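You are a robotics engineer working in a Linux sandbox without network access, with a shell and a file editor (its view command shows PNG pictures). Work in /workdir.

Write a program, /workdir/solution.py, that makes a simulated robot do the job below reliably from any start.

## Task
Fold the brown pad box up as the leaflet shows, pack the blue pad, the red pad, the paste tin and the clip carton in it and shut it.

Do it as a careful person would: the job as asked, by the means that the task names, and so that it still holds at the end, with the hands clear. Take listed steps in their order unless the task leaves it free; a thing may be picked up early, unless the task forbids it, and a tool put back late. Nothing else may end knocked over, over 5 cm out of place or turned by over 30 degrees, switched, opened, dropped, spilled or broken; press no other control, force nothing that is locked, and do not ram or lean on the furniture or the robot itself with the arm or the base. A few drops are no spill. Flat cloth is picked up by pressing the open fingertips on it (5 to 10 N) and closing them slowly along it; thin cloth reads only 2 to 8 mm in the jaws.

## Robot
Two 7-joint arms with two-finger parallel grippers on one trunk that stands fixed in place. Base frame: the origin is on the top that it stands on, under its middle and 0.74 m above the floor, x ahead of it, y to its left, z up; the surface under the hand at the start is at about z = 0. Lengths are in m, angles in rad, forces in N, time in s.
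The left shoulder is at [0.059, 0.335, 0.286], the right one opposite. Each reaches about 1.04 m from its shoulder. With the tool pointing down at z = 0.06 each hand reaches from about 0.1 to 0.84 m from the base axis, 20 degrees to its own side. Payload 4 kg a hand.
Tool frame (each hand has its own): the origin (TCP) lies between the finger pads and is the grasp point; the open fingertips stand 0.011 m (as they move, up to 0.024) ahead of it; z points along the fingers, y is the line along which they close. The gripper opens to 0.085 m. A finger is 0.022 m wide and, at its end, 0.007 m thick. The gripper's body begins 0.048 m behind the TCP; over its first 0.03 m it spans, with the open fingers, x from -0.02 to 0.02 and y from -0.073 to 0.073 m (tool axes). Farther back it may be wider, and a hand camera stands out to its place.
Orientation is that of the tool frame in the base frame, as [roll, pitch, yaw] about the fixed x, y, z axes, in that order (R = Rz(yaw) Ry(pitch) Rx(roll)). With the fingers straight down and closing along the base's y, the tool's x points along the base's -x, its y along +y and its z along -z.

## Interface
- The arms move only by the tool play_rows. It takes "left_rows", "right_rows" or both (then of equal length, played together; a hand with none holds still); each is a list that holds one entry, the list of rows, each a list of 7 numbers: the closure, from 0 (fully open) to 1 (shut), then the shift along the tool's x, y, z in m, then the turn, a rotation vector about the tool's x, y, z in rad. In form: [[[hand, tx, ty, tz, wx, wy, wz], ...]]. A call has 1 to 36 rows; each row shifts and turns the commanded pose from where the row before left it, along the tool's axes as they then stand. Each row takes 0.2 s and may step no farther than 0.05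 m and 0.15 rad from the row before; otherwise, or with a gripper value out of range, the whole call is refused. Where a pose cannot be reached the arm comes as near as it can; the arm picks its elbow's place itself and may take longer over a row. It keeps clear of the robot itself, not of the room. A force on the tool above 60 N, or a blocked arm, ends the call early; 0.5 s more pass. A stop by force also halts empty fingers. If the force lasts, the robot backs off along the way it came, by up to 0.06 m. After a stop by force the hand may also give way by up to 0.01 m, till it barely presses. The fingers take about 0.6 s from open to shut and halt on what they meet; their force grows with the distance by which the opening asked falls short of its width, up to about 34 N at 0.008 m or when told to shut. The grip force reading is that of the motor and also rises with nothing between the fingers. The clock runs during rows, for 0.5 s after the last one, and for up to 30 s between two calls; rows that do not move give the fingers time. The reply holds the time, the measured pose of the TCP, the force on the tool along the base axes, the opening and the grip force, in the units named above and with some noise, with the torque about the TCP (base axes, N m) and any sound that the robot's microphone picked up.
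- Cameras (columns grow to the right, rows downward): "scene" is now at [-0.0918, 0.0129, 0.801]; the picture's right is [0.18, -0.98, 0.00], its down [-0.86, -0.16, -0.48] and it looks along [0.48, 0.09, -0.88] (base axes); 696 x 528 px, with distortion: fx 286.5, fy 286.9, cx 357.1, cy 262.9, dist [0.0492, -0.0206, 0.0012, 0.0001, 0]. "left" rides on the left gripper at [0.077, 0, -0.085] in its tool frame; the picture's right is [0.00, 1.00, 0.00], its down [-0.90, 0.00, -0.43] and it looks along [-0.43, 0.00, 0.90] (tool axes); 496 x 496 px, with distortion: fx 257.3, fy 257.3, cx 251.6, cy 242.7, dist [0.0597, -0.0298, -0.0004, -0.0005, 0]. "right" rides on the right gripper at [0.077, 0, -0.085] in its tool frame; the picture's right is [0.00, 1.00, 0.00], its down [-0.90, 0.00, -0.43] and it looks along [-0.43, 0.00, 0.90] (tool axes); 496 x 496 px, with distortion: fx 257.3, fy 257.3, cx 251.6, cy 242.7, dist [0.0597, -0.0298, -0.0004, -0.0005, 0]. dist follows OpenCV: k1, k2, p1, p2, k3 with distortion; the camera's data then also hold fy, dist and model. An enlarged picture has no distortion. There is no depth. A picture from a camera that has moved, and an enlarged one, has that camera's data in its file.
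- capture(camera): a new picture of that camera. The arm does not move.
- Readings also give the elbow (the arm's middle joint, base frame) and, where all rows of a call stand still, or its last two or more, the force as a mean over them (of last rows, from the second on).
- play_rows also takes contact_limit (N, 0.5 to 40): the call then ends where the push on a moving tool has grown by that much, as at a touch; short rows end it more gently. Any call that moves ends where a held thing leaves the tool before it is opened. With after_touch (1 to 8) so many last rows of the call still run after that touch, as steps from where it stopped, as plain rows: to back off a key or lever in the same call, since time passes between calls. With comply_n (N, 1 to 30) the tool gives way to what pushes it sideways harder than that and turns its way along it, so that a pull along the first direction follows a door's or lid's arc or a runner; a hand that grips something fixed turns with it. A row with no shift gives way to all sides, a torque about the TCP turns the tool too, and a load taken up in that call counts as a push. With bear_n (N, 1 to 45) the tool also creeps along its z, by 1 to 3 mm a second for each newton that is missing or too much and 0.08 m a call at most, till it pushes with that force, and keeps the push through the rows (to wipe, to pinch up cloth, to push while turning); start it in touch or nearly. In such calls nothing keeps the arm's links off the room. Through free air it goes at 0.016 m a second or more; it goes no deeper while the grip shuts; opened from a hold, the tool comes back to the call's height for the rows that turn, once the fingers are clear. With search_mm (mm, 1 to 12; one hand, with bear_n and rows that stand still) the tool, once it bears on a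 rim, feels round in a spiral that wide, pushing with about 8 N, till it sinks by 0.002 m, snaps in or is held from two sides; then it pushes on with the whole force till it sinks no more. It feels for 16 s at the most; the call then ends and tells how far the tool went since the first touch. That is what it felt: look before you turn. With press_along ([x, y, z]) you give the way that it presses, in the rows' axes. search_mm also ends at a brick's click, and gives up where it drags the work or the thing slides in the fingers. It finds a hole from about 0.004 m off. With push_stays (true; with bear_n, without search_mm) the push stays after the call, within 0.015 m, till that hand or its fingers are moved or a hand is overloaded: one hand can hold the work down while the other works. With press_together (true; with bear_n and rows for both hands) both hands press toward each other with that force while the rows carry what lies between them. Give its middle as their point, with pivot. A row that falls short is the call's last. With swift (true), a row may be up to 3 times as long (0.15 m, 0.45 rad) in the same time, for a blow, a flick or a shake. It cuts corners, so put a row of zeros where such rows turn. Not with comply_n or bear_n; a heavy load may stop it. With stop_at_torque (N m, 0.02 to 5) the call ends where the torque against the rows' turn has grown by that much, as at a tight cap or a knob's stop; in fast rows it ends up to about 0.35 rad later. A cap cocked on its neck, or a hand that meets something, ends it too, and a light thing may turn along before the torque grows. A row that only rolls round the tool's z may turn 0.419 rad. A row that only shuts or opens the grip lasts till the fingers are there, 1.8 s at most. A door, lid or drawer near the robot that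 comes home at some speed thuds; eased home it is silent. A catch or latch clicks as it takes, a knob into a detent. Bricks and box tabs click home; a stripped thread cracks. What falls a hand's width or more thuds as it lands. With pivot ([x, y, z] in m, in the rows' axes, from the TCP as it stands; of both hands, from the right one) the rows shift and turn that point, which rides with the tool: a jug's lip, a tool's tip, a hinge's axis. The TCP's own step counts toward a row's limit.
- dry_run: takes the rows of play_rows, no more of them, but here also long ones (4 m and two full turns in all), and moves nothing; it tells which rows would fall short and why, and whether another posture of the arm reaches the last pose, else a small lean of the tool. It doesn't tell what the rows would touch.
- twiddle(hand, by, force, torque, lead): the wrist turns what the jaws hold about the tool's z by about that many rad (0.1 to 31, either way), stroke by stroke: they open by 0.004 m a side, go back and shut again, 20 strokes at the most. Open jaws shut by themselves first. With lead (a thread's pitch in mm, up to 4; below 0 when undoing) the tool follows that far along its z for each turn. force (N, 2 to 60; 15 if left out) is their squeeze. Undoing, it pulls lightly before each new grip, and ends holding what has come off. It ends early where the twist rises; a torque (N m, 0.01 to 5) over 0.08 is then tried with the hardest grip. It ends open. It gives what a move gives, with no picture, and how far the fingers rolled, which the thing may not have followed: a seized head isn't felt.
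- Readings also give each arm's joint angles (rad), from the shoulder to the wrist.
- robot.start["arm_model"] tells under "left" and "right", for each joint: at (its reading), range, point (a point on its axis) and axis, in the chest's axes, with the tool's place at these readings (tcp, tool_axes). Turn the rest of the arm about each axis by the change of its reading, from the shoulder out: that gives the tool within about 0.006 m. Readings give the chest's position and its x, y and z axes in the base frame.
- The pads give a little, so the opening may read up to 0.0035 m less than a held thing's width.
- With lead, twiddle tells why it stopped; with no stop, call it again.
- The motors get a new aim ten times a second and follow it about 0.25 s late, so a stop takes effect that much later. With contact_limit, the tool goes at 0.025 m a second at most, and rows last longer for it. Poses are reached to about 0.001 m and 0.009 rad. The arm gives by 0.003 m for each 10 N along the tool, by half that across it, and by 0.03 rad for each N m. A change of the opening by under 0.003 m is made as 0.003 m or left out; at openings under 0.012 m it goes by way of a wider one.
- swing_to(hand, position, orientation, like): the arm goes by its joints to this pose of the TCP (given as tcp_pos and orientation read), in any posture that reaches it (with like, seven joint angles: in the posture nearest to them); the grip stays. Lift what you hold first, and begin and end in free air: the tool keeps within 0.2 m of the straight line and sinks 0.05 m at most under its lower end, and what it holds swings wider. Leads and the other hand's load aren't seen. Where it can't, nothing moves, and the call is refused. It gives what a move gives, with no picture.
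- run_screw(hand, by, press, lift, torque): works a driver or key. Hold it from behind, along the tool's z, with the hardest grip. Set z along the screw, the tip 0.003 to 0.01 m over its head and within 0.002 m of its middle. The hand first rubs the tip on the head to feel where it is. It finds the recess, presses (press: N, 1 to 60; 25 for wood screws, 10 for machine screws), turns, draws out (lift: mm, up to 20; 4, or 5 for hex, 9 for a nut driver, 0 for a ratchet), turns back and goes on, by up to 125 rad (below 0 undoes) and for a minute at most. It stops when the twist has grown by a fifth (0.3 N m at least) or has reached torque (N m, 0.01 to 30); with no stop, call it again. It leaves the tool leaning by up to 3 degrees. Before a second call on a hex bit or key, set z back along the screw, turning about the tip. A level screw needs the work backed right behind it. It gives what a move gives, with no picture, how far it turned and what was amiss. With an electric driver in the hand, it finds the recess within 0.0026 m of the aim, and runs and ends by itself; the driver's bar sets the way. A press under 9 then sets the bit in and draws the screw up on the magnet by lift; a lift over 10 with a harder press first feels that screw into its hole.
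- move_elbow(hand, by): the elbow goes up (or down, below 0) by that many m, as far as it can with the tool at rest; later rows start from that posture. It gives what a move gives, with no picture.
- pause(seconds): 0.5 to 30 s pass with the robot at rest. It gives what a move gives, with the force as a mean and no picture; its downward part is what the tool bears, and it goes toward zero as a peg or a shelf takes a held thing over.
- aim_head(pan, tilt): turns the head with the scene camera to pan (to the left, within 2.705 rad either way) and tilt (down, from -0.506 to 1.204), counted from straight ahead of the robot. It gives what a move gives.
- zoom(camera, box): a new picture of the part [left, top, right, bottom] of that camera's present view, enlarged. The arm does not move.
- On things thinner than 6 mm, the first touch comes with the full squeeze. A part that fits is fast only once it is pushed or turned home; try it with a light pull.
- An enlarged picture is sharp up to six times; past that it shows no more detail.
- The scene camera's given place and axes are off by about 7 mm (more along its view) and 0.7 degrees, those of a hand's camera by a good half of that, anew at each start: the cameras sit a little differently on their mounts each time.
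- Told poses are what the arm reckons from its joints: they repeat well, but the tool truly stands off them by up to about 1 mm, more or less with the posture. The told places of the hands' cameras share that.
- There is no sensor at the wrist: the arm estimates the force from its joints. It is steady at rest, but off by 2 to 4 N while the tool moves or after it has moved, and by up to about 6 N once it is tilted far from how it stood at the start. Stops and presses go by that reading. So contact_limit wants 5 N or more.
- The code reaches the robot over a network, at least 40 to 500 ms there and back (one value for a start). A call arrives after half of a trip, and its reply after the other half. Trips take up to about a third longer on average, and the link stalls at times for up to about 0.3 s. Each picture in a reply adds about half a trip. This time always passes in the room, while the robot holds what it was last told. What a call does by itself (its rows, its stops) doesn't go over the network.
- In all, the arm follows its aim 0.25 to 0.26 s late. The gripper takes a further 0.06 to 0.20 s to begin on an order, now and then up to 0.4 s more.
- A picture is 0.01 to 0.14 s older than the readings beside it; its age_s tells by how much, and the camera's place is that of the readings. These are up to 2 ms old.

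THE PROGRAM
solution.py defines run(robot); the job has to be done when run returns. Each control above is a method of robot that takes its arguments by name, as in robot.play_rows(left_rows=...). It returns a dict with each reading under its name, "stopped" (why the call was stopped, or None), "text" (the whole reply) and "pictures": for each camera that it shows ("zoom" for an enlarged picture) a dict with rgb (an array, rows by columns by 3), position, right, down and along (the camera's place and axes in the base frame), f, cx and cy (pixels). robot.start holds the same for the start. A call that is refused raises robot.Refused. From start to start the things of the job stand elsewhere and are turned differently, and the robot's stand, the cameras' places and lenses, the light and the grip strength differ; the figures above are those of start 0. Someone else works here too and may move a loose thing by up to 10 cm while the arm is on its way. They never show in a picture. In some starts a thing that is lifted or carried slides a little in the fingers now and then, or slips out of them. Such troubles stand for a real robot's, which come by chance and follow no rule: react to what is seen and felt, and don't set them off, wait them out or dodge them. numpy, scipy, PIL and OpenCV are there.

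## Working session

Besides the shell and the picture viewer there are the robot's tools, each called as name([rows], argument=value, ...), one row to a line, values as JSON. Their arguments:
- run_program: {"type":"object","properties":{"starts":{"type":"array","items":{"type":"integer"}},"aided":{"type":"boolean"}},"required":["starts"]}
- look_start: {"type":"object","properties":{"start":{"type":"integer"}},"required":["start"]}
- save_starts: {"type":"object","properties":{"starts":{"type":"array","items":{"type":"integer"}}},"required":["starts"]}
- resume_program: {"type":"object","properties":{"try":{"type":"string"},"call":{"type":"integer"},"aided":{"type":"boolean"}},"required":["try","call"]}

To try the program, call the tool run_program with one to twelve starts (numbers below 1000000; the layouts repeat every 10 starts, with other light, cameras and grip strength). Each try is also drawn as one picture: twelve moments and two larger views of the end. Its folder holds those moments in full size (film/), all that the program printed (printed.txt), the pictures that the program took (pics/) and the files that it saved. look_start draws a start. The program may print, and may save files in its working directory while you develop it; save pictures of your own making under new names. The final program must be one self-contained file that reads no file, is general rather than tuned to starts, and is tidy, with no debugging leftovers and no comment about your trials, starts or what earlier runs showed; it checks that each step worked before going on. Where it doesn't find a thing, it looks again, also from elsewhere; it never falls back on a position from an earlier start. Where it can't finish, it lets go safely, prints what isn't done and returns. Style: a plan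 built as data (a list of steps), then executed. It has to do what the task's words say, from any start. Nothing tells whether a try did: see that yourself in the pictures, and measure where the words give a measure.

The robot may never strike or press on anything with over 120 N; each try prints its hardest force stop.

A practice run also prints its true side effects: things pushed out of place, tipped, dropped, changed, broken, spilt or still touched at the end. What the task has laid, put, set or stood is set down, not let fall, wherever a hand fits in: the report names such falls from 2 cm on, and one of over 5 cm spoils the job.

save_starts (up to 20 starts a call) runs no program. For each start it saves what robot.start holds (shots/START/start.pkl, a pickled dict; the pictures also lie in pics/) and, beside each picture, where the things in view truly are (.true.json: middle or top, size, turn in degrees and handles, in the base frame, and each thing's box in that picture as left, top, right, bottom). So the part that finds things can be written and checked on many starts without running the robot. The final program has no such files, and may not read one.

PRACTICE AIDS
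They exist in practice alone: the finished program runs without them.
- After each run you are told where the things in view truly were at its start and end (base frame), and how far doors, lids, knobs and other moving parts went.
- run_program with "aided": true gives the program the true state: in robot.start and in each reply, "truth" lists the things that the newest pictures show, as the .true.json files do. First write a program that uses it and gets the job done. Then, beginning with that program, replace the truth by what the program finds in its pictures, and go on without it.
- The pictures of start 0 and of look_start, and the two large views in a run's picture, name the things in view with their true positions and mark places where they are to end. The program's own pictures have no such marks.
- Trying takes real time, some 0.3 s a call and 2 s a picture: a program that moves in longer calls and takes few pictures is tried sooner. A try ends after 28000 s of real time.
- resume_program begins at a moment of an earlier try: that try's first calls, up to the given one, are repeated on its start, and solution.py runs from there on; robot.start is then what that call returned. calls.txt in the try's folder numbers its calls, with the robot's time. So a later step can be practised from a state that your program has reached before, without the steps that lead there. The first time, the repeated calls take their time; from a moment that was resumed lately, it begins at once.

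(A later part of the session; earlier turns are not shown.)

resume_program(try="069_start200", call=630, aided=true)

```text
start 200: the program ran to its end; ended at 1238 s after 139 calls; force stops 0; side effects: none; picture: runs/088_start200/film.png
truly, at the start (base frame, m): brown pad box middle [0.308, -0.007, 0.002], turned 77.0 degrees; blue pad middle [0.428, 0.268, 0.021], turned 95.0 degrees; brown pad box inside top [0.307, -0.006, 0.003], turned 77.0 degrees; red pad middle [0.351, 0.264, 0.021], turned 90.0 degrees; paste tin middle [0.272, 0.261, 0.023], turned 101.0 degrees; clip carton middle [0.197, 0.257, 0.023], turned 97.0 degrees; brown pad box front wall middle [0.392, -0.026, 0.002], turned to -0.0 degrees (shut 90.0, open 0.0); brown pad box wall top middle [0.416, -0.032, 0.002], turned to -0.0 degrees (shut 90.0, open 0.0); brown pad box inner wall middle [0.44, -0.038, 0.002], turned to -0.0 degrees (shut 90.0, open 0.0); brown pad box right front ear middle [0.426, 0.11, 0.002], turned to -0.0 degrees (shut 90.0, open 0.0); brown pad box right side middle [0.341, 0.13, 0.002], turned to 0.0 degrees (shut 90.0, open 0.0); brown pad box back wall middle [0.225, 0.013, 0.002], turned to -0.0 degrees (shut 90.0, open 0.0); brown pad box left front ear middle [0.362, -0.164, 0.002], turned to -0.0 degrees (shut 90.0, open 0.0); brown pad box left side middle [0.276, -0.143, 0.002], turned to 0.0 degrees (shut 90.0, open 0.0); brown pad box right back ear middle [0.258, 0.15, 0.002], turned to 0.0 degrees (shut 90.0, open 0.0); brown pad box left back ear middle [0.193, -0.124, 0.002], turned to 0.0 degrees (shut 90.0, open 0.0)
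truly, at the end (base frame, m): brown pad box middle [0.383, -0.158, 0.002], turned 45.0 degrees; blue pad middle [0.326, -0.174, 0.012], turned 45.0 degrees; red pad middle [0.395, -0.099, 0.012], turned 45.0 degrees; clip carton middle [0.377, -0.198, 0.014], turned 45.0 degrees; brown pad box lid flap middle [0.222, 0.002, 0.056], turned to 50.1 degrees (shut 90.0, open 0.0); brown pad box lid middle [0.267, -0.043, 0.024], turned to 9.7 degrees (shut 90.0, open 0.0); brown pad box left lid wing middle [0.189, -0.124, 0.04], turned to 95.4 degrees (shut 90.0, open 0.0); brown pad box back wall middle [0.322, -0.098, 0.004], turned to 6.9 degrees (shut 90.0, open 0.0); brown pad box left back ear middle [0.27, -0.18, 0.023], turned to 81.1 degrees (shut 90.0, open 0.0); brown pad box right lid wing middle [0.348, 0.036, 0.04], turned to 96.2 degrees (shut 90.0, open 0.0); brown pad box left side middle [0.298, -0.243, 0.023], turned to 88.6 degrees (shut 90.0, open 0.0); brown pad box wall top middle [0.426, -0.201, 0.045], turned to 81.0 degrees (shut 90.0, open 0.0); brown pad box inner wall middle [0.423, -0.199, 0.025], turned to 97.9 degrees (shut 90.0, open 0.0); brown pad box right side middle [0.467, -0.074, 0.023], turned to 88.9 degrees (shut 90.0, open 0.0); brown pad box left front ear middle [0.36, -0.267, 0.024], turned to 89.5 degrees (shut 90.0, open 0.0); brown pad box front wall middle [0.428, -0.204, 0.023], turned to 89.4 degrees (shut 90.0, open 0.0)
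truly, parts that move: brown pad box front wall turns from 90 (shut) to 0 (open) degrees: -0 at the start, -0 to 89.4 on the way, 89.4 at the end; brown pad box wall top turns from 90 (shut) to 0 (open) degrees: -0 at the start, -0 to 81 on the way, 81 at the end; brown pad box inner wall turns from 90 (shut) to 0 (open) degrees: -0 at the start, -0 to 98.1 on the way, 97.9 at the end; brown pad box right front ear turns from 90 (shut) to 0 (open) degrees: -0 at the start, -0 to 89.5 on the way, 89.5 at the end; brown pad box right side turns from 90 (shut) to 0 (open) degrees: 0 at the start, 0 to 89.2 on the way, 88.9 at the end; brown pad box back wall turns from 90 (shut) to 0 (open) degrees: -0 at the start, -0.1 to 90.6 on the way, 6.9 at the end; brown pad box left front ear turns from 90 (shut) to 0 (open) degrees: -0 at the start, -0 to 89.6 on the way, 89.5 at the end; brown pad box left side turns from 90 (shut) to 0 (open) degrees: 0 at the start, 0 to 88.7 on the way, 88.6 at the end
 B91 L62 T58 lbe90 rbe90 | lag [-3  0  0] F [-6  2  3] w0 | 0.383 -0.159 -45 #684 1144s
SABOTAGE 7
  fold1885 B91 L62 T69 lbe90 rbe90 | lag [1 0 0] F [3 0 2] w0 | 0.383 -0.159 -45 #685 1145s
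  fold1885 B90 L64 T78 lbe90 rbe90 | lag [2 0 1] F [ 4 -1  3] w0 | 0.383 -0.159 -45 #686 1146s
  fold1885 B90 L68 T80 lbe90 rbe90 | lag [2 0 1] F [4 0 2] w0 | 0.383 -0.159 -45 #687 1147s
  fold1885 B90 L71 T80 lbe90 rbe90 | lag [2 0 1] F [4 0 2] w0 | 0.383 -0.159 -45 #688 1148s
  tuck1834 B86 L81 T58 lbe90 rbe89 | lag [1 1 1] F [1 3 4] w0 | 0.383 -0.158 -45 #690 1151s
  tuck1837 B87 L88 T35 lbe89 rbe89 | lag [1 0 5] F [ 1  0 10] w0 | 0.383 -0.158 -45 #692 1154s
  tuck1839 B85 L69 T36 lbe89 rbe89 | lag [-1  0  0] F [0 2 0] w0 | 0.383 -0.158 -45 #693 1157s
   SEE 0.68 err [0.9 0.6 0. ] moved 0.002 | [79, 65, 29, 100, 96] 195 | [80, 61, 53, 97, 98] 166 #698
  REST    B79 L64 T36 lbe89 rbe88 | lag [0 0 0] F [-1  1  1] w0 | 0.383 -0.158 -45 #698 1159s
   AGAIN
   REMEDY Reopen
  costs ['0.6', '0.7', '0.7']
   right z[-0.5   0.   -0.87] x[ 0.  1. -0.] 0 c0.6
  perf1739 B51 L47 T36 lbe86 rbe88 | lag [1 0 0] F [-1  0  0] w0 | 0.383 -0.158 -45 #707 1192s
  perf1740 B2 L9 T36 lbe83 rbe81 | lag [1 0 0] F [-1 -1  0] w0 | 0.383 -0.158 -45 #709 1202s
   SEE 0.74 err [0.9 1.5 0. ] moved 0.003 | [9, 14, 32, 101, 97] 315 | [8, 16, 31, 105, 97] 322 #713
  REST    B9 L14 T36 lbe83 rbe81 | lag [ 0 -1 -1] F [-1 -1 -1] w0 | 0.383 -0.158 -45 #713 1203s
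   REMEDY TuckCrease
  costs ['0.8', '0.8', '0.9']
   left z[ 0.  0. -1.] x[-1.  0.  0.] 0.04 c0.1 right z[-0.47  0.   -0.88] x[ 0.9  0.  -0.5] (-0.175, -0.04) c0.7
  sett1352 L2 T36 lbe83 rbe81 | lag [ 0 -1  1] F [1 0 0] w0 | 0.383 -0.158 -45 #721 1225s
  foll1463 T36 lbe83 rbe81 | lag [0 1 0] F [1 1 2] w0 | 0.383 -0.158 -45 #726 1230s
   slid 0.0000 raw 0.0000   beyond 0.0
  foll1463 T95 lbe83 rbe81 | lag [-3  0  1] F [-7  3  4] w0 | 0.383 -0.158 -45 #727 1233s
  foll1463 T50 lbe83 rbe81 | lag [1 0 0] F [0 3 0] w0 | 0.383 -0.158 -45 #728 1235s
   SEE 0.75 err [-1.   0.6  0.3] moved 0.001 | [49] 243 | [50] 253 | [50] 252 #733
  REST    B7 L10 T50 lbe83 rbe81 | lag [0 0 0] F [0 2 0] w0 | 0.383 -0.158 -45 #733 1237s
Traceback (most recent call last):
  File "solution.py", line 2760, in run_
    job.fold(s, 2); job.leave(); job.look(); MUTE.clear(); show(job.rig,'left','END')
    ~~~~~~~~^^^^^^
  File "solution.py", line 2691, in fold
    raise Failed("the card does not stay as it should")
<run_path>.Failed: the card does not stay as it should
```

```bash
cd /workdir; ls; ls src dev | head -100; cat /tmp/mk2.sh; cat src/mk.sh; cat src/final.sh; wc -l src/*.py; ls runs | tail -5
```

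```text
__pycache__
dev
pics
runs
shots
solution.py
src
src_old
start0
dev:
again.py
e1.py
e2.py
e3.py
e4.py
e5.py
e6.py
e7.py
e8.py
e9.py
ed.py
env.py
fake.py
final_v1.py
folds.py
kin.py
ksim.py
leaflet_again.png
lib0.py
lint.py
log.sh
m.png
maps.py
mem.py
mk.sh
mkres.py
mo.py
model.py
mont.py
pano.py
pano2.py
pano3.py
place.py
place2.py
place3.py
place4.py
prim.py
probe.py
scenes.png
search.py
search2.py
slips.py
src_before_limp
src_before_reopen
sum.sh
t.py
tidy.py
top.py
top2.py
v10.py
v11.py
v6.py
v8.py
vis.py

src:
a_geom.py
b_arm.py
c_rig.py
c_sight.py
d_strokes.py
e_job.py
f_run.py
final.sh
m1.py
m2.py
m3.py
m4.py
m5.py
m6.py
m7.py
m8.py
mk.sh
mr.py
x_dev.py
cd /workdir/dev; python3 mkres.py 070_start200 594 "SABOTAGE[:] = [7, 0]; sys.short = 1; job.step = s = PLAN[17][1]; job.look(); job.place = job.box.place; MUTE.update(('front','rim','inner','left side','right side','left front ear','right front ear','left wing','right wing'))
job.fold(s, 2); job.leave(); job.look(); MUTE.clear(); show(job.rig,'left','END')" >/dev/null; cd ..; sed -i 's/^    def fold(self, stroke):/    def fold(self, stroke, tries=5):/' solution.py; python3 - <<'EOG'
s=open('/workdir/solution.py').read()
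s=s.replace("""        tried = []
        for _ in range(5):
            hands = self.approach""","""        tried = []
        for _ in range(tries):
            hands = self.approach""")
open('/workdir/solution.py','w').write(s)
EOG
cd /workdir/src; cat a_geom.py b_arm.py c_rig.py c_sight.py d_strokes.py ../dev/model.py x_dev.py e_job.py $1.py > ../solution.py; python3 -m py_compile ../solution.py; date
cd /workdir/src; cat a_geom.py b_arm.py c_rig.py c_sight.py d_strokes.py e_job.py f_run.py | grep -v '#D$' | python3 ../dev/tidy.py > ../solution.py; python3 -m py_compile ../solution.py; wc -l ../solution.py; date
   195 src/a_geom.py
   266 src/b_arm.py
   269 src/c_rig.py
   481 src/c_sight.py
   957 src/d_strokes.py
   474 src/e_job.py
    14 src/f_run.py
     4 src/m1.py
    12 src/m2.py
     7 src/m3.py
    18 src/m4.py
    16 src/m5.py
    43 src/m6.py
     8 src/m7.py
     6 src/m8.py
     4 src/mr.py
   113 src/x_dev.py
  2887 total
084_start200
085_start200
086_start200
087_start200
088_start200
```

```bash
cd /workdir; cat src/d_strokes.py | sed -n 1,520p
```

```text
# ---------------------------------------------------------------- strokes of the fingers
# Poses are worked out in the box's own frame; a Hand goes through them at the place where the box lies.

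ORIGIN = Box((0, 0, 0))
STIFFNESS = np.array([1500.0, 2600.0])  # of the arm at the fingertip, level and upright, N/m
SIDEWAYS = (0, 15, -15, 28, -28, 40, -40)


def grid(vs, us):
    return list(itertools.product(vs, us))


BASE_SPOTS = grid((-0.04, 0, 0.035), (-0.07, -0.035, 0, 0.035, 0.07))
REAR_SPOTS = grid((-0.045, -0.02), (-0.085, -0.06, -0.03, 0, 0.03, 0.06, 0.085))
MIDDLE_SPOTS = grid((-0.02, 0.005, 0.025), (-0.085, -0.055, -0.025, 0.025, 0.055, 0.085))
LID_SPOTS = grid((-0.145, -0.18), (-0.09, -0.06, -0.02, 0.02, 0.06, 0.09))
TUCK_SPOTS = grid((-0.16, -0.175), (-0.08, -0.04, 0, 0.04, 0.08))
FRONT_PARTS = ("front", "rim", "inner")
LID_PARTS = ("back", "lid", "tuck", "left wing", "right wing")


def half_span(axes, way):
    """How far the tip of the shut fingers extends from its middle along a direction."""
    return FINGER_HALF_WIDTH * abs(axes[:, 0] @ way) + FINGER_THICKNESS * abs(axes[:, 1] @ way)


def stylus(point, axes, *normals):
    """Shut fingers whose tip rests against the planes through a point that have these normals."""
    middle = point + sum(normal * half_span(axes, normal) for normal in normals)
    return Pose(middle - axes[:, 2] * SHUT_REACH, axes, 0.0)


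def edge_on(point, axes, toward, normal):
    """Shut fingers that touch a face at a point, with that edge of their tip that lies toward a direction."""
    across = unit(toward - axes[:, 2] * (toward @ axes[:, 2]))
    middle = -across * half_span(axes, across)
    middle = middle + normal * (half_span(axes, normal) - middle @ normal)
    return Pose(point + middle - axes[:, 2] * SHUT_REACH, axes, 0.0)


def free_leans(leans, count=8, cameras=4):
    """(penalty, orientation) for fingers that may lean and face any way."""
    for lean in leans:
        for toward in np.arange(count if lean else 1) * 2 * np.pi / count:
            for camera in np.arange(cameras) * 2 * np.pi / cameras:
                yield (lean / 40) ** 2, leaning(level(toward), lean, level(toward + camera))


def square_leans(out, sideways, outward, cameras=(0, 1, 2, 3)):
    """(penalty, orientation) for fingers that keep one face square to a level direction."""
    for side, radial, camera in itertools.product(sideways, outward, cameras):
        axes = turn(out, rad(side)) @ leaning(out, radial, turn(UP, camera * np.pi / 2) @ out)
        yield (side / 40) ** 2 + (radial / 20) ** 2, axes


class Hand:
    """One hand at work on the box in a chosen way, with poses and forces in the box's own frame."""

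    def __init__(self, job, way):
        self.job, self.rig, self.name = job, job.rig, way.hand
        self.axes, self.place, self.keys = way.option.axes, way.option.place, way.option.keys

    def world(self, poses):
        rotation, shift = self.job.box.frame()
        return [Pose(rotation @ pose.at + shift, rotation @ pose.axes, pose.opening) for pose in poses]

    def move(self, *poses, **options):
        ended = self.rig.move(self.name, *self.world(poses), **options)
        show(self.rig, self.name, sys._getframe(1).f_code.co_name[:4] + str(sys._getframe(1).f_lineno))  #D
        if not ended:
            raise Stuck(f"the {self.name} hand was stopped")

    def shift(self, by, **options):
        self.rig.shift(self.name, self.job.box.way(*by), **options)

    def withdraw(self, by):
        self.rig.shift(self.name, -by * self.rig.aim[self.name].axes[:, 2])

    def grip(self, opening):
        self.rig.grip(self.name, opening)

    def bear(self, push, idle=None):
        self.rig.bear(self.name, push, idle)

    def force(self):
        return self.rig.force(self.name) @ self.job.box.frame()[0]

    def lag(self):
        return self.rig.lag(self.name) @ self.job.box.frame()[0]

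    def opening(self):
        return self.rig.measured(self.name).opening


class Stroke:
    """Something that one hand does to the box while the other holds it."""

    moving = ()                      # the panels that it moves
    starts = ({},)                   # guesses at the folds that it finds
    held = {}                        # the folds once the other hand holds the box
    stages = ()                      # the folds at each key pose
    result = {}                      # the folds that it leaves
    locks = {}                       # those of them that can no longer give
    remedies = ()                    # strokes that prepare another try, if the first of them is called for
    spots = BASE_SPOTS               # where the other hand may hold the box down
    meetings = ((slice(None), -1),)  # key poses of the two hands that occur together
    hover = HOVER
    hold = 35                        # the push of the hand that holds, N
    fair = 1.3                       # what it costs where there is plenty of room
    slack = 15                       # by how many degrees a fold may fall short

    def perform(self, hand, helper):
        place = hand.job.box.place
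        self.settle(helper)
        hand.job.glance([self.held], cameras=("scene", hand.name))
        if apart(hand.job.box.place, place) > 0.015:
            raise Stuck("the box has moved")
        self.work(hand, helper)

    def work(self, hand, helper):
        raise NotImplementedError

    def let_go(self, hand):
        """Free the hand that works, after a stroke that went wrong."""

    def outcomes(self):
        """Guesses at the folds that it may leave."""
        return [{}, self.result]

    def done(self, folds):
        return all(folds[name] > angle - self.slack for name, angle in self.result.items())

    def rehearsal(self, *hands):
        """The key poses of each hand, side by side as they occur."""
        beats = [(k, theirs) for mine, theirs in self.meetings for k in np.atleast_1d(np.arange(len(hands[0].keys))[mine])]
        return {hand.name: hand.world([hand.keys[k] for k in keys]) for hand, keys in zip(hands, zip(*beats))}

    def settle(self, helper):
        """The other hand takes hold."""
        spot = helper.keys[1]
        helper.move(*[spot._replace(at=spot.at + UP * height) for height in (0.012, 0.002)])
        helper.bear(self.hold)

    def choices(self):
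        """(penalty, orientation, place) for each way of doing it."""
        raise NotImplementedError

    def keys(self, axes, place):
        """The poses that stand for the whole stroke."""
        raise NotImplementedError

    def twist(self, place, spots):
        """A penalty for each spot, by how readily the box would turn when held there."""
        return norm(spots, axis=1) * 3

    def helper(self, box):
        return Hold(self.spots, self.swept(box))

    def swept(self, box):
        return np.vstack([box.folded(stage).standing() for stage in ({}, *self.stages)])

    def obstacles(self, box):
        return [(box.standing(), 0)] + [(box.folded(stage).standing(self.moving), FINGERTIPS) for stage in self.stages]

    def menus(self, box):
        """The options of each hand that takes part, in the box's own frame."""
        box = box.moved(ORIGIN.place).folded(self.held)
        helper, own = self.helper(box), self.menu(box)
        return [own] if helper is None else [own, own if helper is self else helper.menu(box)]

    def menu(self, box):
        options = []
        for penalty, axes, place in self.choices():
            keys = self.keys(axes, place)
            options.append(Option(penalty, [hovering(keys[0], self.hover)] + keys, axes, place))
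        return make_menu(options, self.obstacles(box))


class Hold(Stroke):
    """Shut fingers that press the box on the bench."""

    def __init__(self, spots, around):
        self.spots, self.around = spots, around

    def choices(self):
        return [(penalty, axes, spot) for penalty, axes in free_leans((0, 15, 28, 40)) for spot in self.spots]

    def keys(self, axes, place):
        return [stylus(np.array([*place, CARD]), axes, UP)]

    def obstacles(self, box):
        return [(box.standing(), 0), (self.around, 0)]


class Crease(Stroke):
    """Take a flat flap up by its edge and fold it past upright, so that it keeps a set."""

    outside, hold = 0.009, 40
    easing = (35, 60), (1, 0.6)  # the share of the push along the flap that is kept at these angles

    def __init__(self, flap, places, over, rest, spots=BASE_SPOTS, carried=(), press=0, edge=13):
        self.flap, self.places, self.over, self.spots, self.press, self.edge = flap, places, over, spots, press, edge
        self.moving = (flap, *carried)
        self.hinge, self.out = (np.array([*pair, 0.0]) for pair in PANELS[flap][1:3])
        self.length = max(((ORIGIN.spread(name, PANELS[name].outline) - self.hinge) @ self.out).max() for name in self.moving)
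        self.stages = [{}, {flap: 60}, {flap: over}]
        self.result = {flap: rest}

    def choices(self):
        """Fingers that lean over the flap hold its edge less well."""
        return [(penalty + 0.3 * (camera % 2) - lean / 7, axes, place)
                for camera, lean, place in itertools.product(range(4), (0, -7), self.places)
                for penalty, axes in square_leans(self.out, SIDEWAYS, (lean,), [camera])]

    def twist(self, place, spots):
        return (((spots - self.hinge[:2]) @ np.cross(UP, self.out)[:2] - place) / 0.055) ** 2

    def outcomes(self):
        """The ears on a side may have been bent back."""
        ears = {name: -28 for name in self.moving if "ear" in name}
        return super().outcomes() + [{**self.result, **ears}] * bool(ears)

    def tip(self, axes, place, s, z):
        """The tip s out from the hinge and z over the bench."""
        return stylus(self.hinge + np.cross(UP, self.out) * place + self.out * s + UP * z, axes, self.out, UP)

    @staticmethod
    def under(radius, degrees):
        """(s, z) of a point on the flap's outer face."""
        c, s = np.cos(rad(degrees)), np.sin(rad(degrees))
        return radius * c + CARD / 2 * s, CARD / 2 + radius * s - CARD / 2 * c

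    def thrust(self, push, degrees):
        return push * np.interp(degrees, *self.easing)

    def lifting(self, push, degrees):
        """Where to send the tip so that it pushes along the flap and carries its edge by friction."""
        c, s = np.cos(rad(degrees)), np.sin(rad(degrees))
        along = self.thrust(push, degrees)
        across = 0.35 * self.edge * np.interp(degrees, (0, 12, 35, 60), (0.2, 1, 1, 0.7))
        return self.under(self.length, degrees) + (along * np.array([-c, -s]) + across * np.array([-s, c])) / STIFFNESS

    def tipping(self):
        angles = np.linspace(80, self.over, 9)
        return [self.under(self.length * np.interp(a, (110, 140), (0.6, 0.9)), a) for a in angles]

    def keys(self, axes, place):
        spots = [(self.length + self.outside, 0), self.under(0.7 * self.length, 60), self.tipping()[-1]]
        return [self.tip(axes, place, *spot) for spot in spots]

    def follow(self, hand, spots, beyond):
        hand.move(*[self.tip(hand.axes, hand.place, s + beyond, z) for s, z in spots])

    def lift(self, hand, push):
        """Carry the edge up by friction. Tells how far beyond its expected place the edge lies, or None if it slipped."""
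        outside, pushing = self.length + self.outside, self.length - push / STIFFNESS[0]
        self.follow(hand, [(outside, 0.014), (outside, 0.003), (outside - 0.002, -0.003), (self.length, -0.003),
                           (pushing, -0.003), (pushing, -0.003)], 0)
        beyond = hand.lag() @ self.out - push / STIFFNESS[0]
        for angles in ((2, 2), (3, 3), (9, 15), (21, 27, 33)):
            self.follow(hand, [self.lifting(push, a) for a in angles], beyond)
            felt = hand.force() @ (self.out * np.cos(rad(angles[-1])) + UP * np.sin(rad(angles[-1])))
            wanted = self.thrust(push, angles[-1])
            if felt < 0.3 * wanted:
                return None
            s, z = self.lifting(push, angles[-1]) + [beyond + hand.lag() @ self.out, hand.lag()[2]]
            beyond -= np.clip((wanted - felt) / 1800, -0.002, 0.004)
        self.follow(hand, [self.lifting(push, a) for a in (40, 47, 54, 60)], beyond)
        return s - np.sqrt(max(self.length ** 2 - z ** 2, 0))

    def lies_flat(self, box):
        return box.folds[self.flap] < 15

    def loosen(self, hand):
        for push in self.edge * np.array([1, 1.25, 1.5]):
            beyond = self.lift(hand, push)
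            if beyond is not None:
                return beyond
            hand.shift(UP * 0.006)
        raise Stuck(f"the {self.flap} slipped off the fingertip")

    def work(self, hand, helper):
        before = helper.lag()
        beyond = self.loosen(hand) if self.lies_flat(hand.job.box) else 0.0
        # The flap stays a little raised, so the tip can now come under it; the box may have slid along with the helper.
        self.follow(hand, [(self.length + 0.005, z) for z in (self.lifting(self.edge, 60)[1], 0.003)],
                    np.clip(beyond, -0.003, 0.003))
        slid, idle = (helper.lag() - before) @ self.out, hand.force()[2]
        print('   slid %.4f raw %.4f' % (slid, beyond), end='')  #D
        beyond = slid + np.clip(beyond - slid, -0.003, 0.003)
        print('   beyond', beyond)  #D
        depth = self.length * np.sin(rad(22)) - 0.004
        scoop = [np.subtract(self.under(self.length - 0.003, a), (0, depth)) for a in range(22, 60, 7)]
        self.follow(hand, scoop + self.tipping(), beyond)
        if self.press:
            hand.bear(self.press, idle)
        self.follow(hand, self.tipping()[::-2] + [(0.03, 0.7 * self.length)], beyond)


class TopCrease(Crease):
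    """The top of the front wall has two creases. Either may give, but under a light push it is the one next to the wall."""

    easing = (12, 22), (1, 0.55)

    def __init__(self):
        super().__init__("rim", (0, 0.03, -0.03), 140, 64, carried=("inner", "front"), edge=20)

    def lies_flat(self, box):
        return box.folds["rim"] + box.folds["inner"] < 15

    def outcomes(self):
        return super().outcomes() + [{"rim": 10, "inner": 44}]

    def done(self, folds):
        return folds["rim"] + folds["inner"] > 45


class TuckCrease(Crease):
    """With too little set the tuck would miss the tray; with too much it would not spring against the wall to hold the lid."""

    held, slack = {"back": 0, "lid": 0}, 7

    def __init__(self, **released):
        super().__init__("tuck", (0, 0.04, -0.04, 0.075, -0.075), 108, 46, TUCK_SPOTS, edge=21)
        self.released = released

    def outcomes(self):
        """A lid that has been up before rises a little when it is let go."""
        return [{**outcome, **self.released} for outcome in super().outcomes()]


class Ear(Stroke):
    """Sweep an ear round its hinge, well past square."""

    back, hold = -58, 28

    def __init__(self, ear, over):
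        self.ear, self.over, self.panel = ear, over, PANELS[ear]
        self.length = np.ptp(self.panel.outline, axis=0)[0]
        self.moving = (ear,)
        self.stages = [{}, {ear: 10}, {ear: 80}, {ear: over}]
        self.result = {ear: 0.6 * (over - 27)}

    def turned(self, degrees):
        return ORIGIN.folded({self.panel.parent: 88, self.ear: degrees})

    def choices(self):
        """Fingers that lean over the ear would press it down on the bench."""
        normals = np.array([self.turned(degrees).way(0, 0, -1, self.ear) for degrees in (0, 35, 80, 115)])
        leans = [(max((normals @ axes[:, 2]).max(), 0), penalty, axes) for penalty, axes in free_leans((0, 10, 22, 34))]
        return [(penalty + 5 * over, axes, None) for over, penalty, axes in leans if over < 0.19]

    def against(self, axes, degrees, off=0.0):
        """The tip low on the ear and far from its hinge, where the push does not bend the side over."""
        box, (v, u) = self.turned(degrees), self.panel.hinge
        radius = np.interp(degrees, (60, 110), (self.length - 0.01, 0.036))
        spot = box.at(v + radius * np.sign(v), 0.127 * np.sign(u), 0, self.ear)
        normal, down = box.way(0, 0, -1, self.ear), axes[:, 2]
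        return stylus(spot + normal * (0.03 * max(normal @ down, 0) / -down[2] + off), axes, normal, UP)

    def keys(self, axes, place):
        return [self.against(axes, self.back, 0.004)] + [self.against(axes, a) for a in (10, 80, self.over)]

    def work(self, hand, helper):
        hand.move(hand.keys[1])
        hand.move(*[self.against(hand.axes, a) for a in np.linspace(-45, self.over, 15)], contact_limit=20)
        hand.move(*[self.against(hand.axes, a) for a in np.linspace(self.over, 75, 5)[1:]], self.against(hand.axes, 70, 0.004))


class Raise(Stroke):
    """Pinch a standing flap and draw the wall that carries it up by it."""

    over, opening, aside = 100, 0.045, 0.0

    def __init__(self):
        self.stages = [self.folds(a) for a in (0, self.over / 2, self.over)]

    def keys(self, axes, place):
        return [self.closing(axes, place, 1)] + [self.pinching(axes, place, a) for a in (self.over / 2, self.over)]

    def closing(self, axes, place, share):
        """The jaws astride the flap, which at first may lean aside."""
        pose = self.pinching(axes, place, 0, share * self.opening)
        return pose._replace(at=pose.at + AHEAD * share * self.aside)

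    def pinching(self, axes, place, angle, opening=0.0):
        start, now = (ORIGIN.folded(self.folds(a)) for a in (0, angle))
        axes = now.frame(self.carrier)[0] @ start.frame(self.carrier)[0].T @ axes
        return Pose(now.at(*self.spot(place), self.carrier) - axes[:, 2] * SHUT_REACH, axes, opening)

    def work(self, hand, helper):
        hand.move(hand.keys[1], step=0.025)
        hand.move(*[self.closing(hand.axes, hand.place, share) for share in (0.75, 0.5, 0.3, 0.1, 0, 0, 0)])
        hand.move(*[self.pinching(hand.axes, hand.place, a) for a in np.linspace(0, self.over, 13)])
        hand.move(*[self.pinching(hand.axes, hand.place, a) for a in np.linspace(0.9, 0.6, 4) * self.over])
        self.let_go(hand)

    def let_go(self, hand):
        hand.grip(0.04)
        hand.withdraw(0.04)


class RaiseFront(Raise):
    moving, spots, carrier, opening, aside = FRONT_PARTS, MIDDLE_SPOTS, "inner", 0.056, 0.015
    result = {"front": 45, "rim": 50}

    def choices(self):
        return [(penalty, axes, place) for place in (0, 0.03, -0.03, 0.06, -0.06)
                for penalty, axes in square_leans(AHEAD, SIDEWAYS[:5], (0,), (1, 3))]

    def twist(self, place, spots):
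        return ((spots[:, 1] - place) / 0.12) ** 2 + (0.064 - spots[:, 0]) * 8

    def folds(self, angle):
        return {"front": angle, "rim": 90 - 0.85 * angle}

    def spot(self, place):
        return 0.131, place, CARD / 2

    def done(self, folds):
        return folds["front"] > 30 and folds["rim"] + folds["inner"] > 30


class RaiseBack(Raise):
    moving, carrier, fair, over = LID_PARTS, "lid", 2.0, 76
    result = {"back": 25, "lid": 0}

    def choices(self):
        return [((lean + 28) ** 2 / 900 + (8 - tilt) / 20, turn(AHEAD, rad(tilt * side)) @ axes, side)
                for side in (1, -1) for tilt in (8, 0) for lean in (-55, -45, -35, -25, -15, -5)
                for _, axes in square_leans(LEFT, (lean,), (0,), (1, 3))]

    def twist(self, place, spots):
        return ((spots[:, 1] - 0.05 * place) / 0.12) ** 2 + (spots[:, 0] + 0.064) * 8

    def folds(self, angle):
        return {"back": angle, "lid": -0.2 * angle}

    def spot(self, place):
        return -0.175, place * 0.1123, 0.019


class Pinch(Stroke):
    """One finger holds the front wall up while the other brings the inner wall down and its tabs home."""

    moving, spots = FRONT_PARTS, REAR_SPOTS
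    hold = 38
    result = locks = {**dict.fromkeys(("front", "left side", "right side", "left front ear", "right front ear"), 89.5),
                      "rim": 81, "inner": 98}
    stages = [{}, {"front": 90}, {"front": 90, "rim": 100}, result]
    # (v, z) of the outer fingertip, outward lean, opening
    path = [(0.118, 0.022, 36, 0.085), (0.085, 0.03, 36, 0.085), (0.064, 0.037, 36, 0.085), (0.064, 0.037, 36, 0.043),
            (0.064, 0.034, 22, 0.038), (0.064, 0.028, 7, 0.033), (0.064, 0.018, 0, 0.029), (0.0645, 0.0045, 0, 0.029)]

    def choices(self):
        return [(penalty + abs(place), axes, place) for place in (0, 0.03, -0.03)
                for penalty, axes in square_leans(AHEAD, SIDEWAYS[:5], (0,), (1, 3))]

    def twist(self, place, spots):
        return ((spots[:, 1] - place) / (0.06 - spots[:, 0])) ** 2

    @staticmethod
    def astride(axes, place, v, z, lean, opening):
        axes = turn(LEFT, rad(lean)) @ axes
        front = axes[:, 1] * np.sign(axes[0, 1])
        tip = np.array([v, place, z + FINGER_HALF_WIDTH * abs(axes[2, 0])])
        return Pose(tip - front * opening / 2 - axes[:, 2] * reach(opening), axes, opening)

    def keys(self, axes, place):
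        return [self.astride(axes, place, *self.path[k]) for k in (0, 2, 5, 7)]

    def work(self, hand, helper):
        def astride(*spot):
            return self.astride(hand.axes, hand.place, *spot)

        hand.move(hand.keys[1])
        for a, b in zip(self.path, self.path[1:]):
            hand.move(*[astride(*spot) for spot in np.linspace(a, b, 7)[1:]])
        hand.move(*[astride(0.0655, 0.005, 0, opening) for opening in (0.026, 0.023, 0.02)])
        # The tabs rub hard on the base, so the arm helps the jaws by pulling away from the hand that holds.
        home = astride(0.0655, 0.005, 0, 0.01)._replace(opening=0)
        away = unit([0.06 - helper.place[0], hand.place - helper.place[1], 0])
        for pull in (0, 0.008, 0.016, 0.023, 0.029, 0.035):
            hand.move(*[home._replace(at=home.at + away * pull)] * 3, step=0.005)
            if hand.opening() < 0.012 or hand.force() @ away < -36:
                break
        hand.move(home, step=0.005)
        if hand.opening() > 0.013:
            raise Stuck("the inner wall did not come home")
        hand.grip(0.035)
        # Without the click of its tabs the inner wall springs back, and would hang on a finger.
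        if "click" not in hand.rig.reading["text"]:
            self.let_go(hand)

    def let_go(self, hand):
        hand.grip(FULL_OPENING)

    def done(self, folds):
        return folds["front"] > 80 and folds["rim"] + folds["inner"] > 160


class Reopen(Stroke):
    """Shut fingers reach in under a lid that has not caught, and lay it back flat on the bench."""

    moving, hover = LID_PARTS, 0.17
    starts = {}, {"back": 52, "lid": 44}, {"back": 30, "lid": 25}  # such a lid sinks back by and by
    result = {"back": 9, "lid": 10}
    stages = [{}, result]
    path = [(0.06, 0.068), (-0.06, 0.075), (-0.12, 0.075), (-0.17, 0.05), (-0.195, 0.02), (-0.195, -0.001)]  # (v, z)

    def choices(self):
        return [(penalty / 4 + 4 * abs(place), axes, place) for place in (0, 0.03, -0.03)
                for penalty, axes in square_leans(AHEAD, SIDEWAYS[:5], (30,), (1, 3))]

    def helper(self, box):
        return None

    def tips(self, axes, place):
        return [stylus(np.array([v, place, z]), axes, AHEAD, UP) for v, z in self.path]
```

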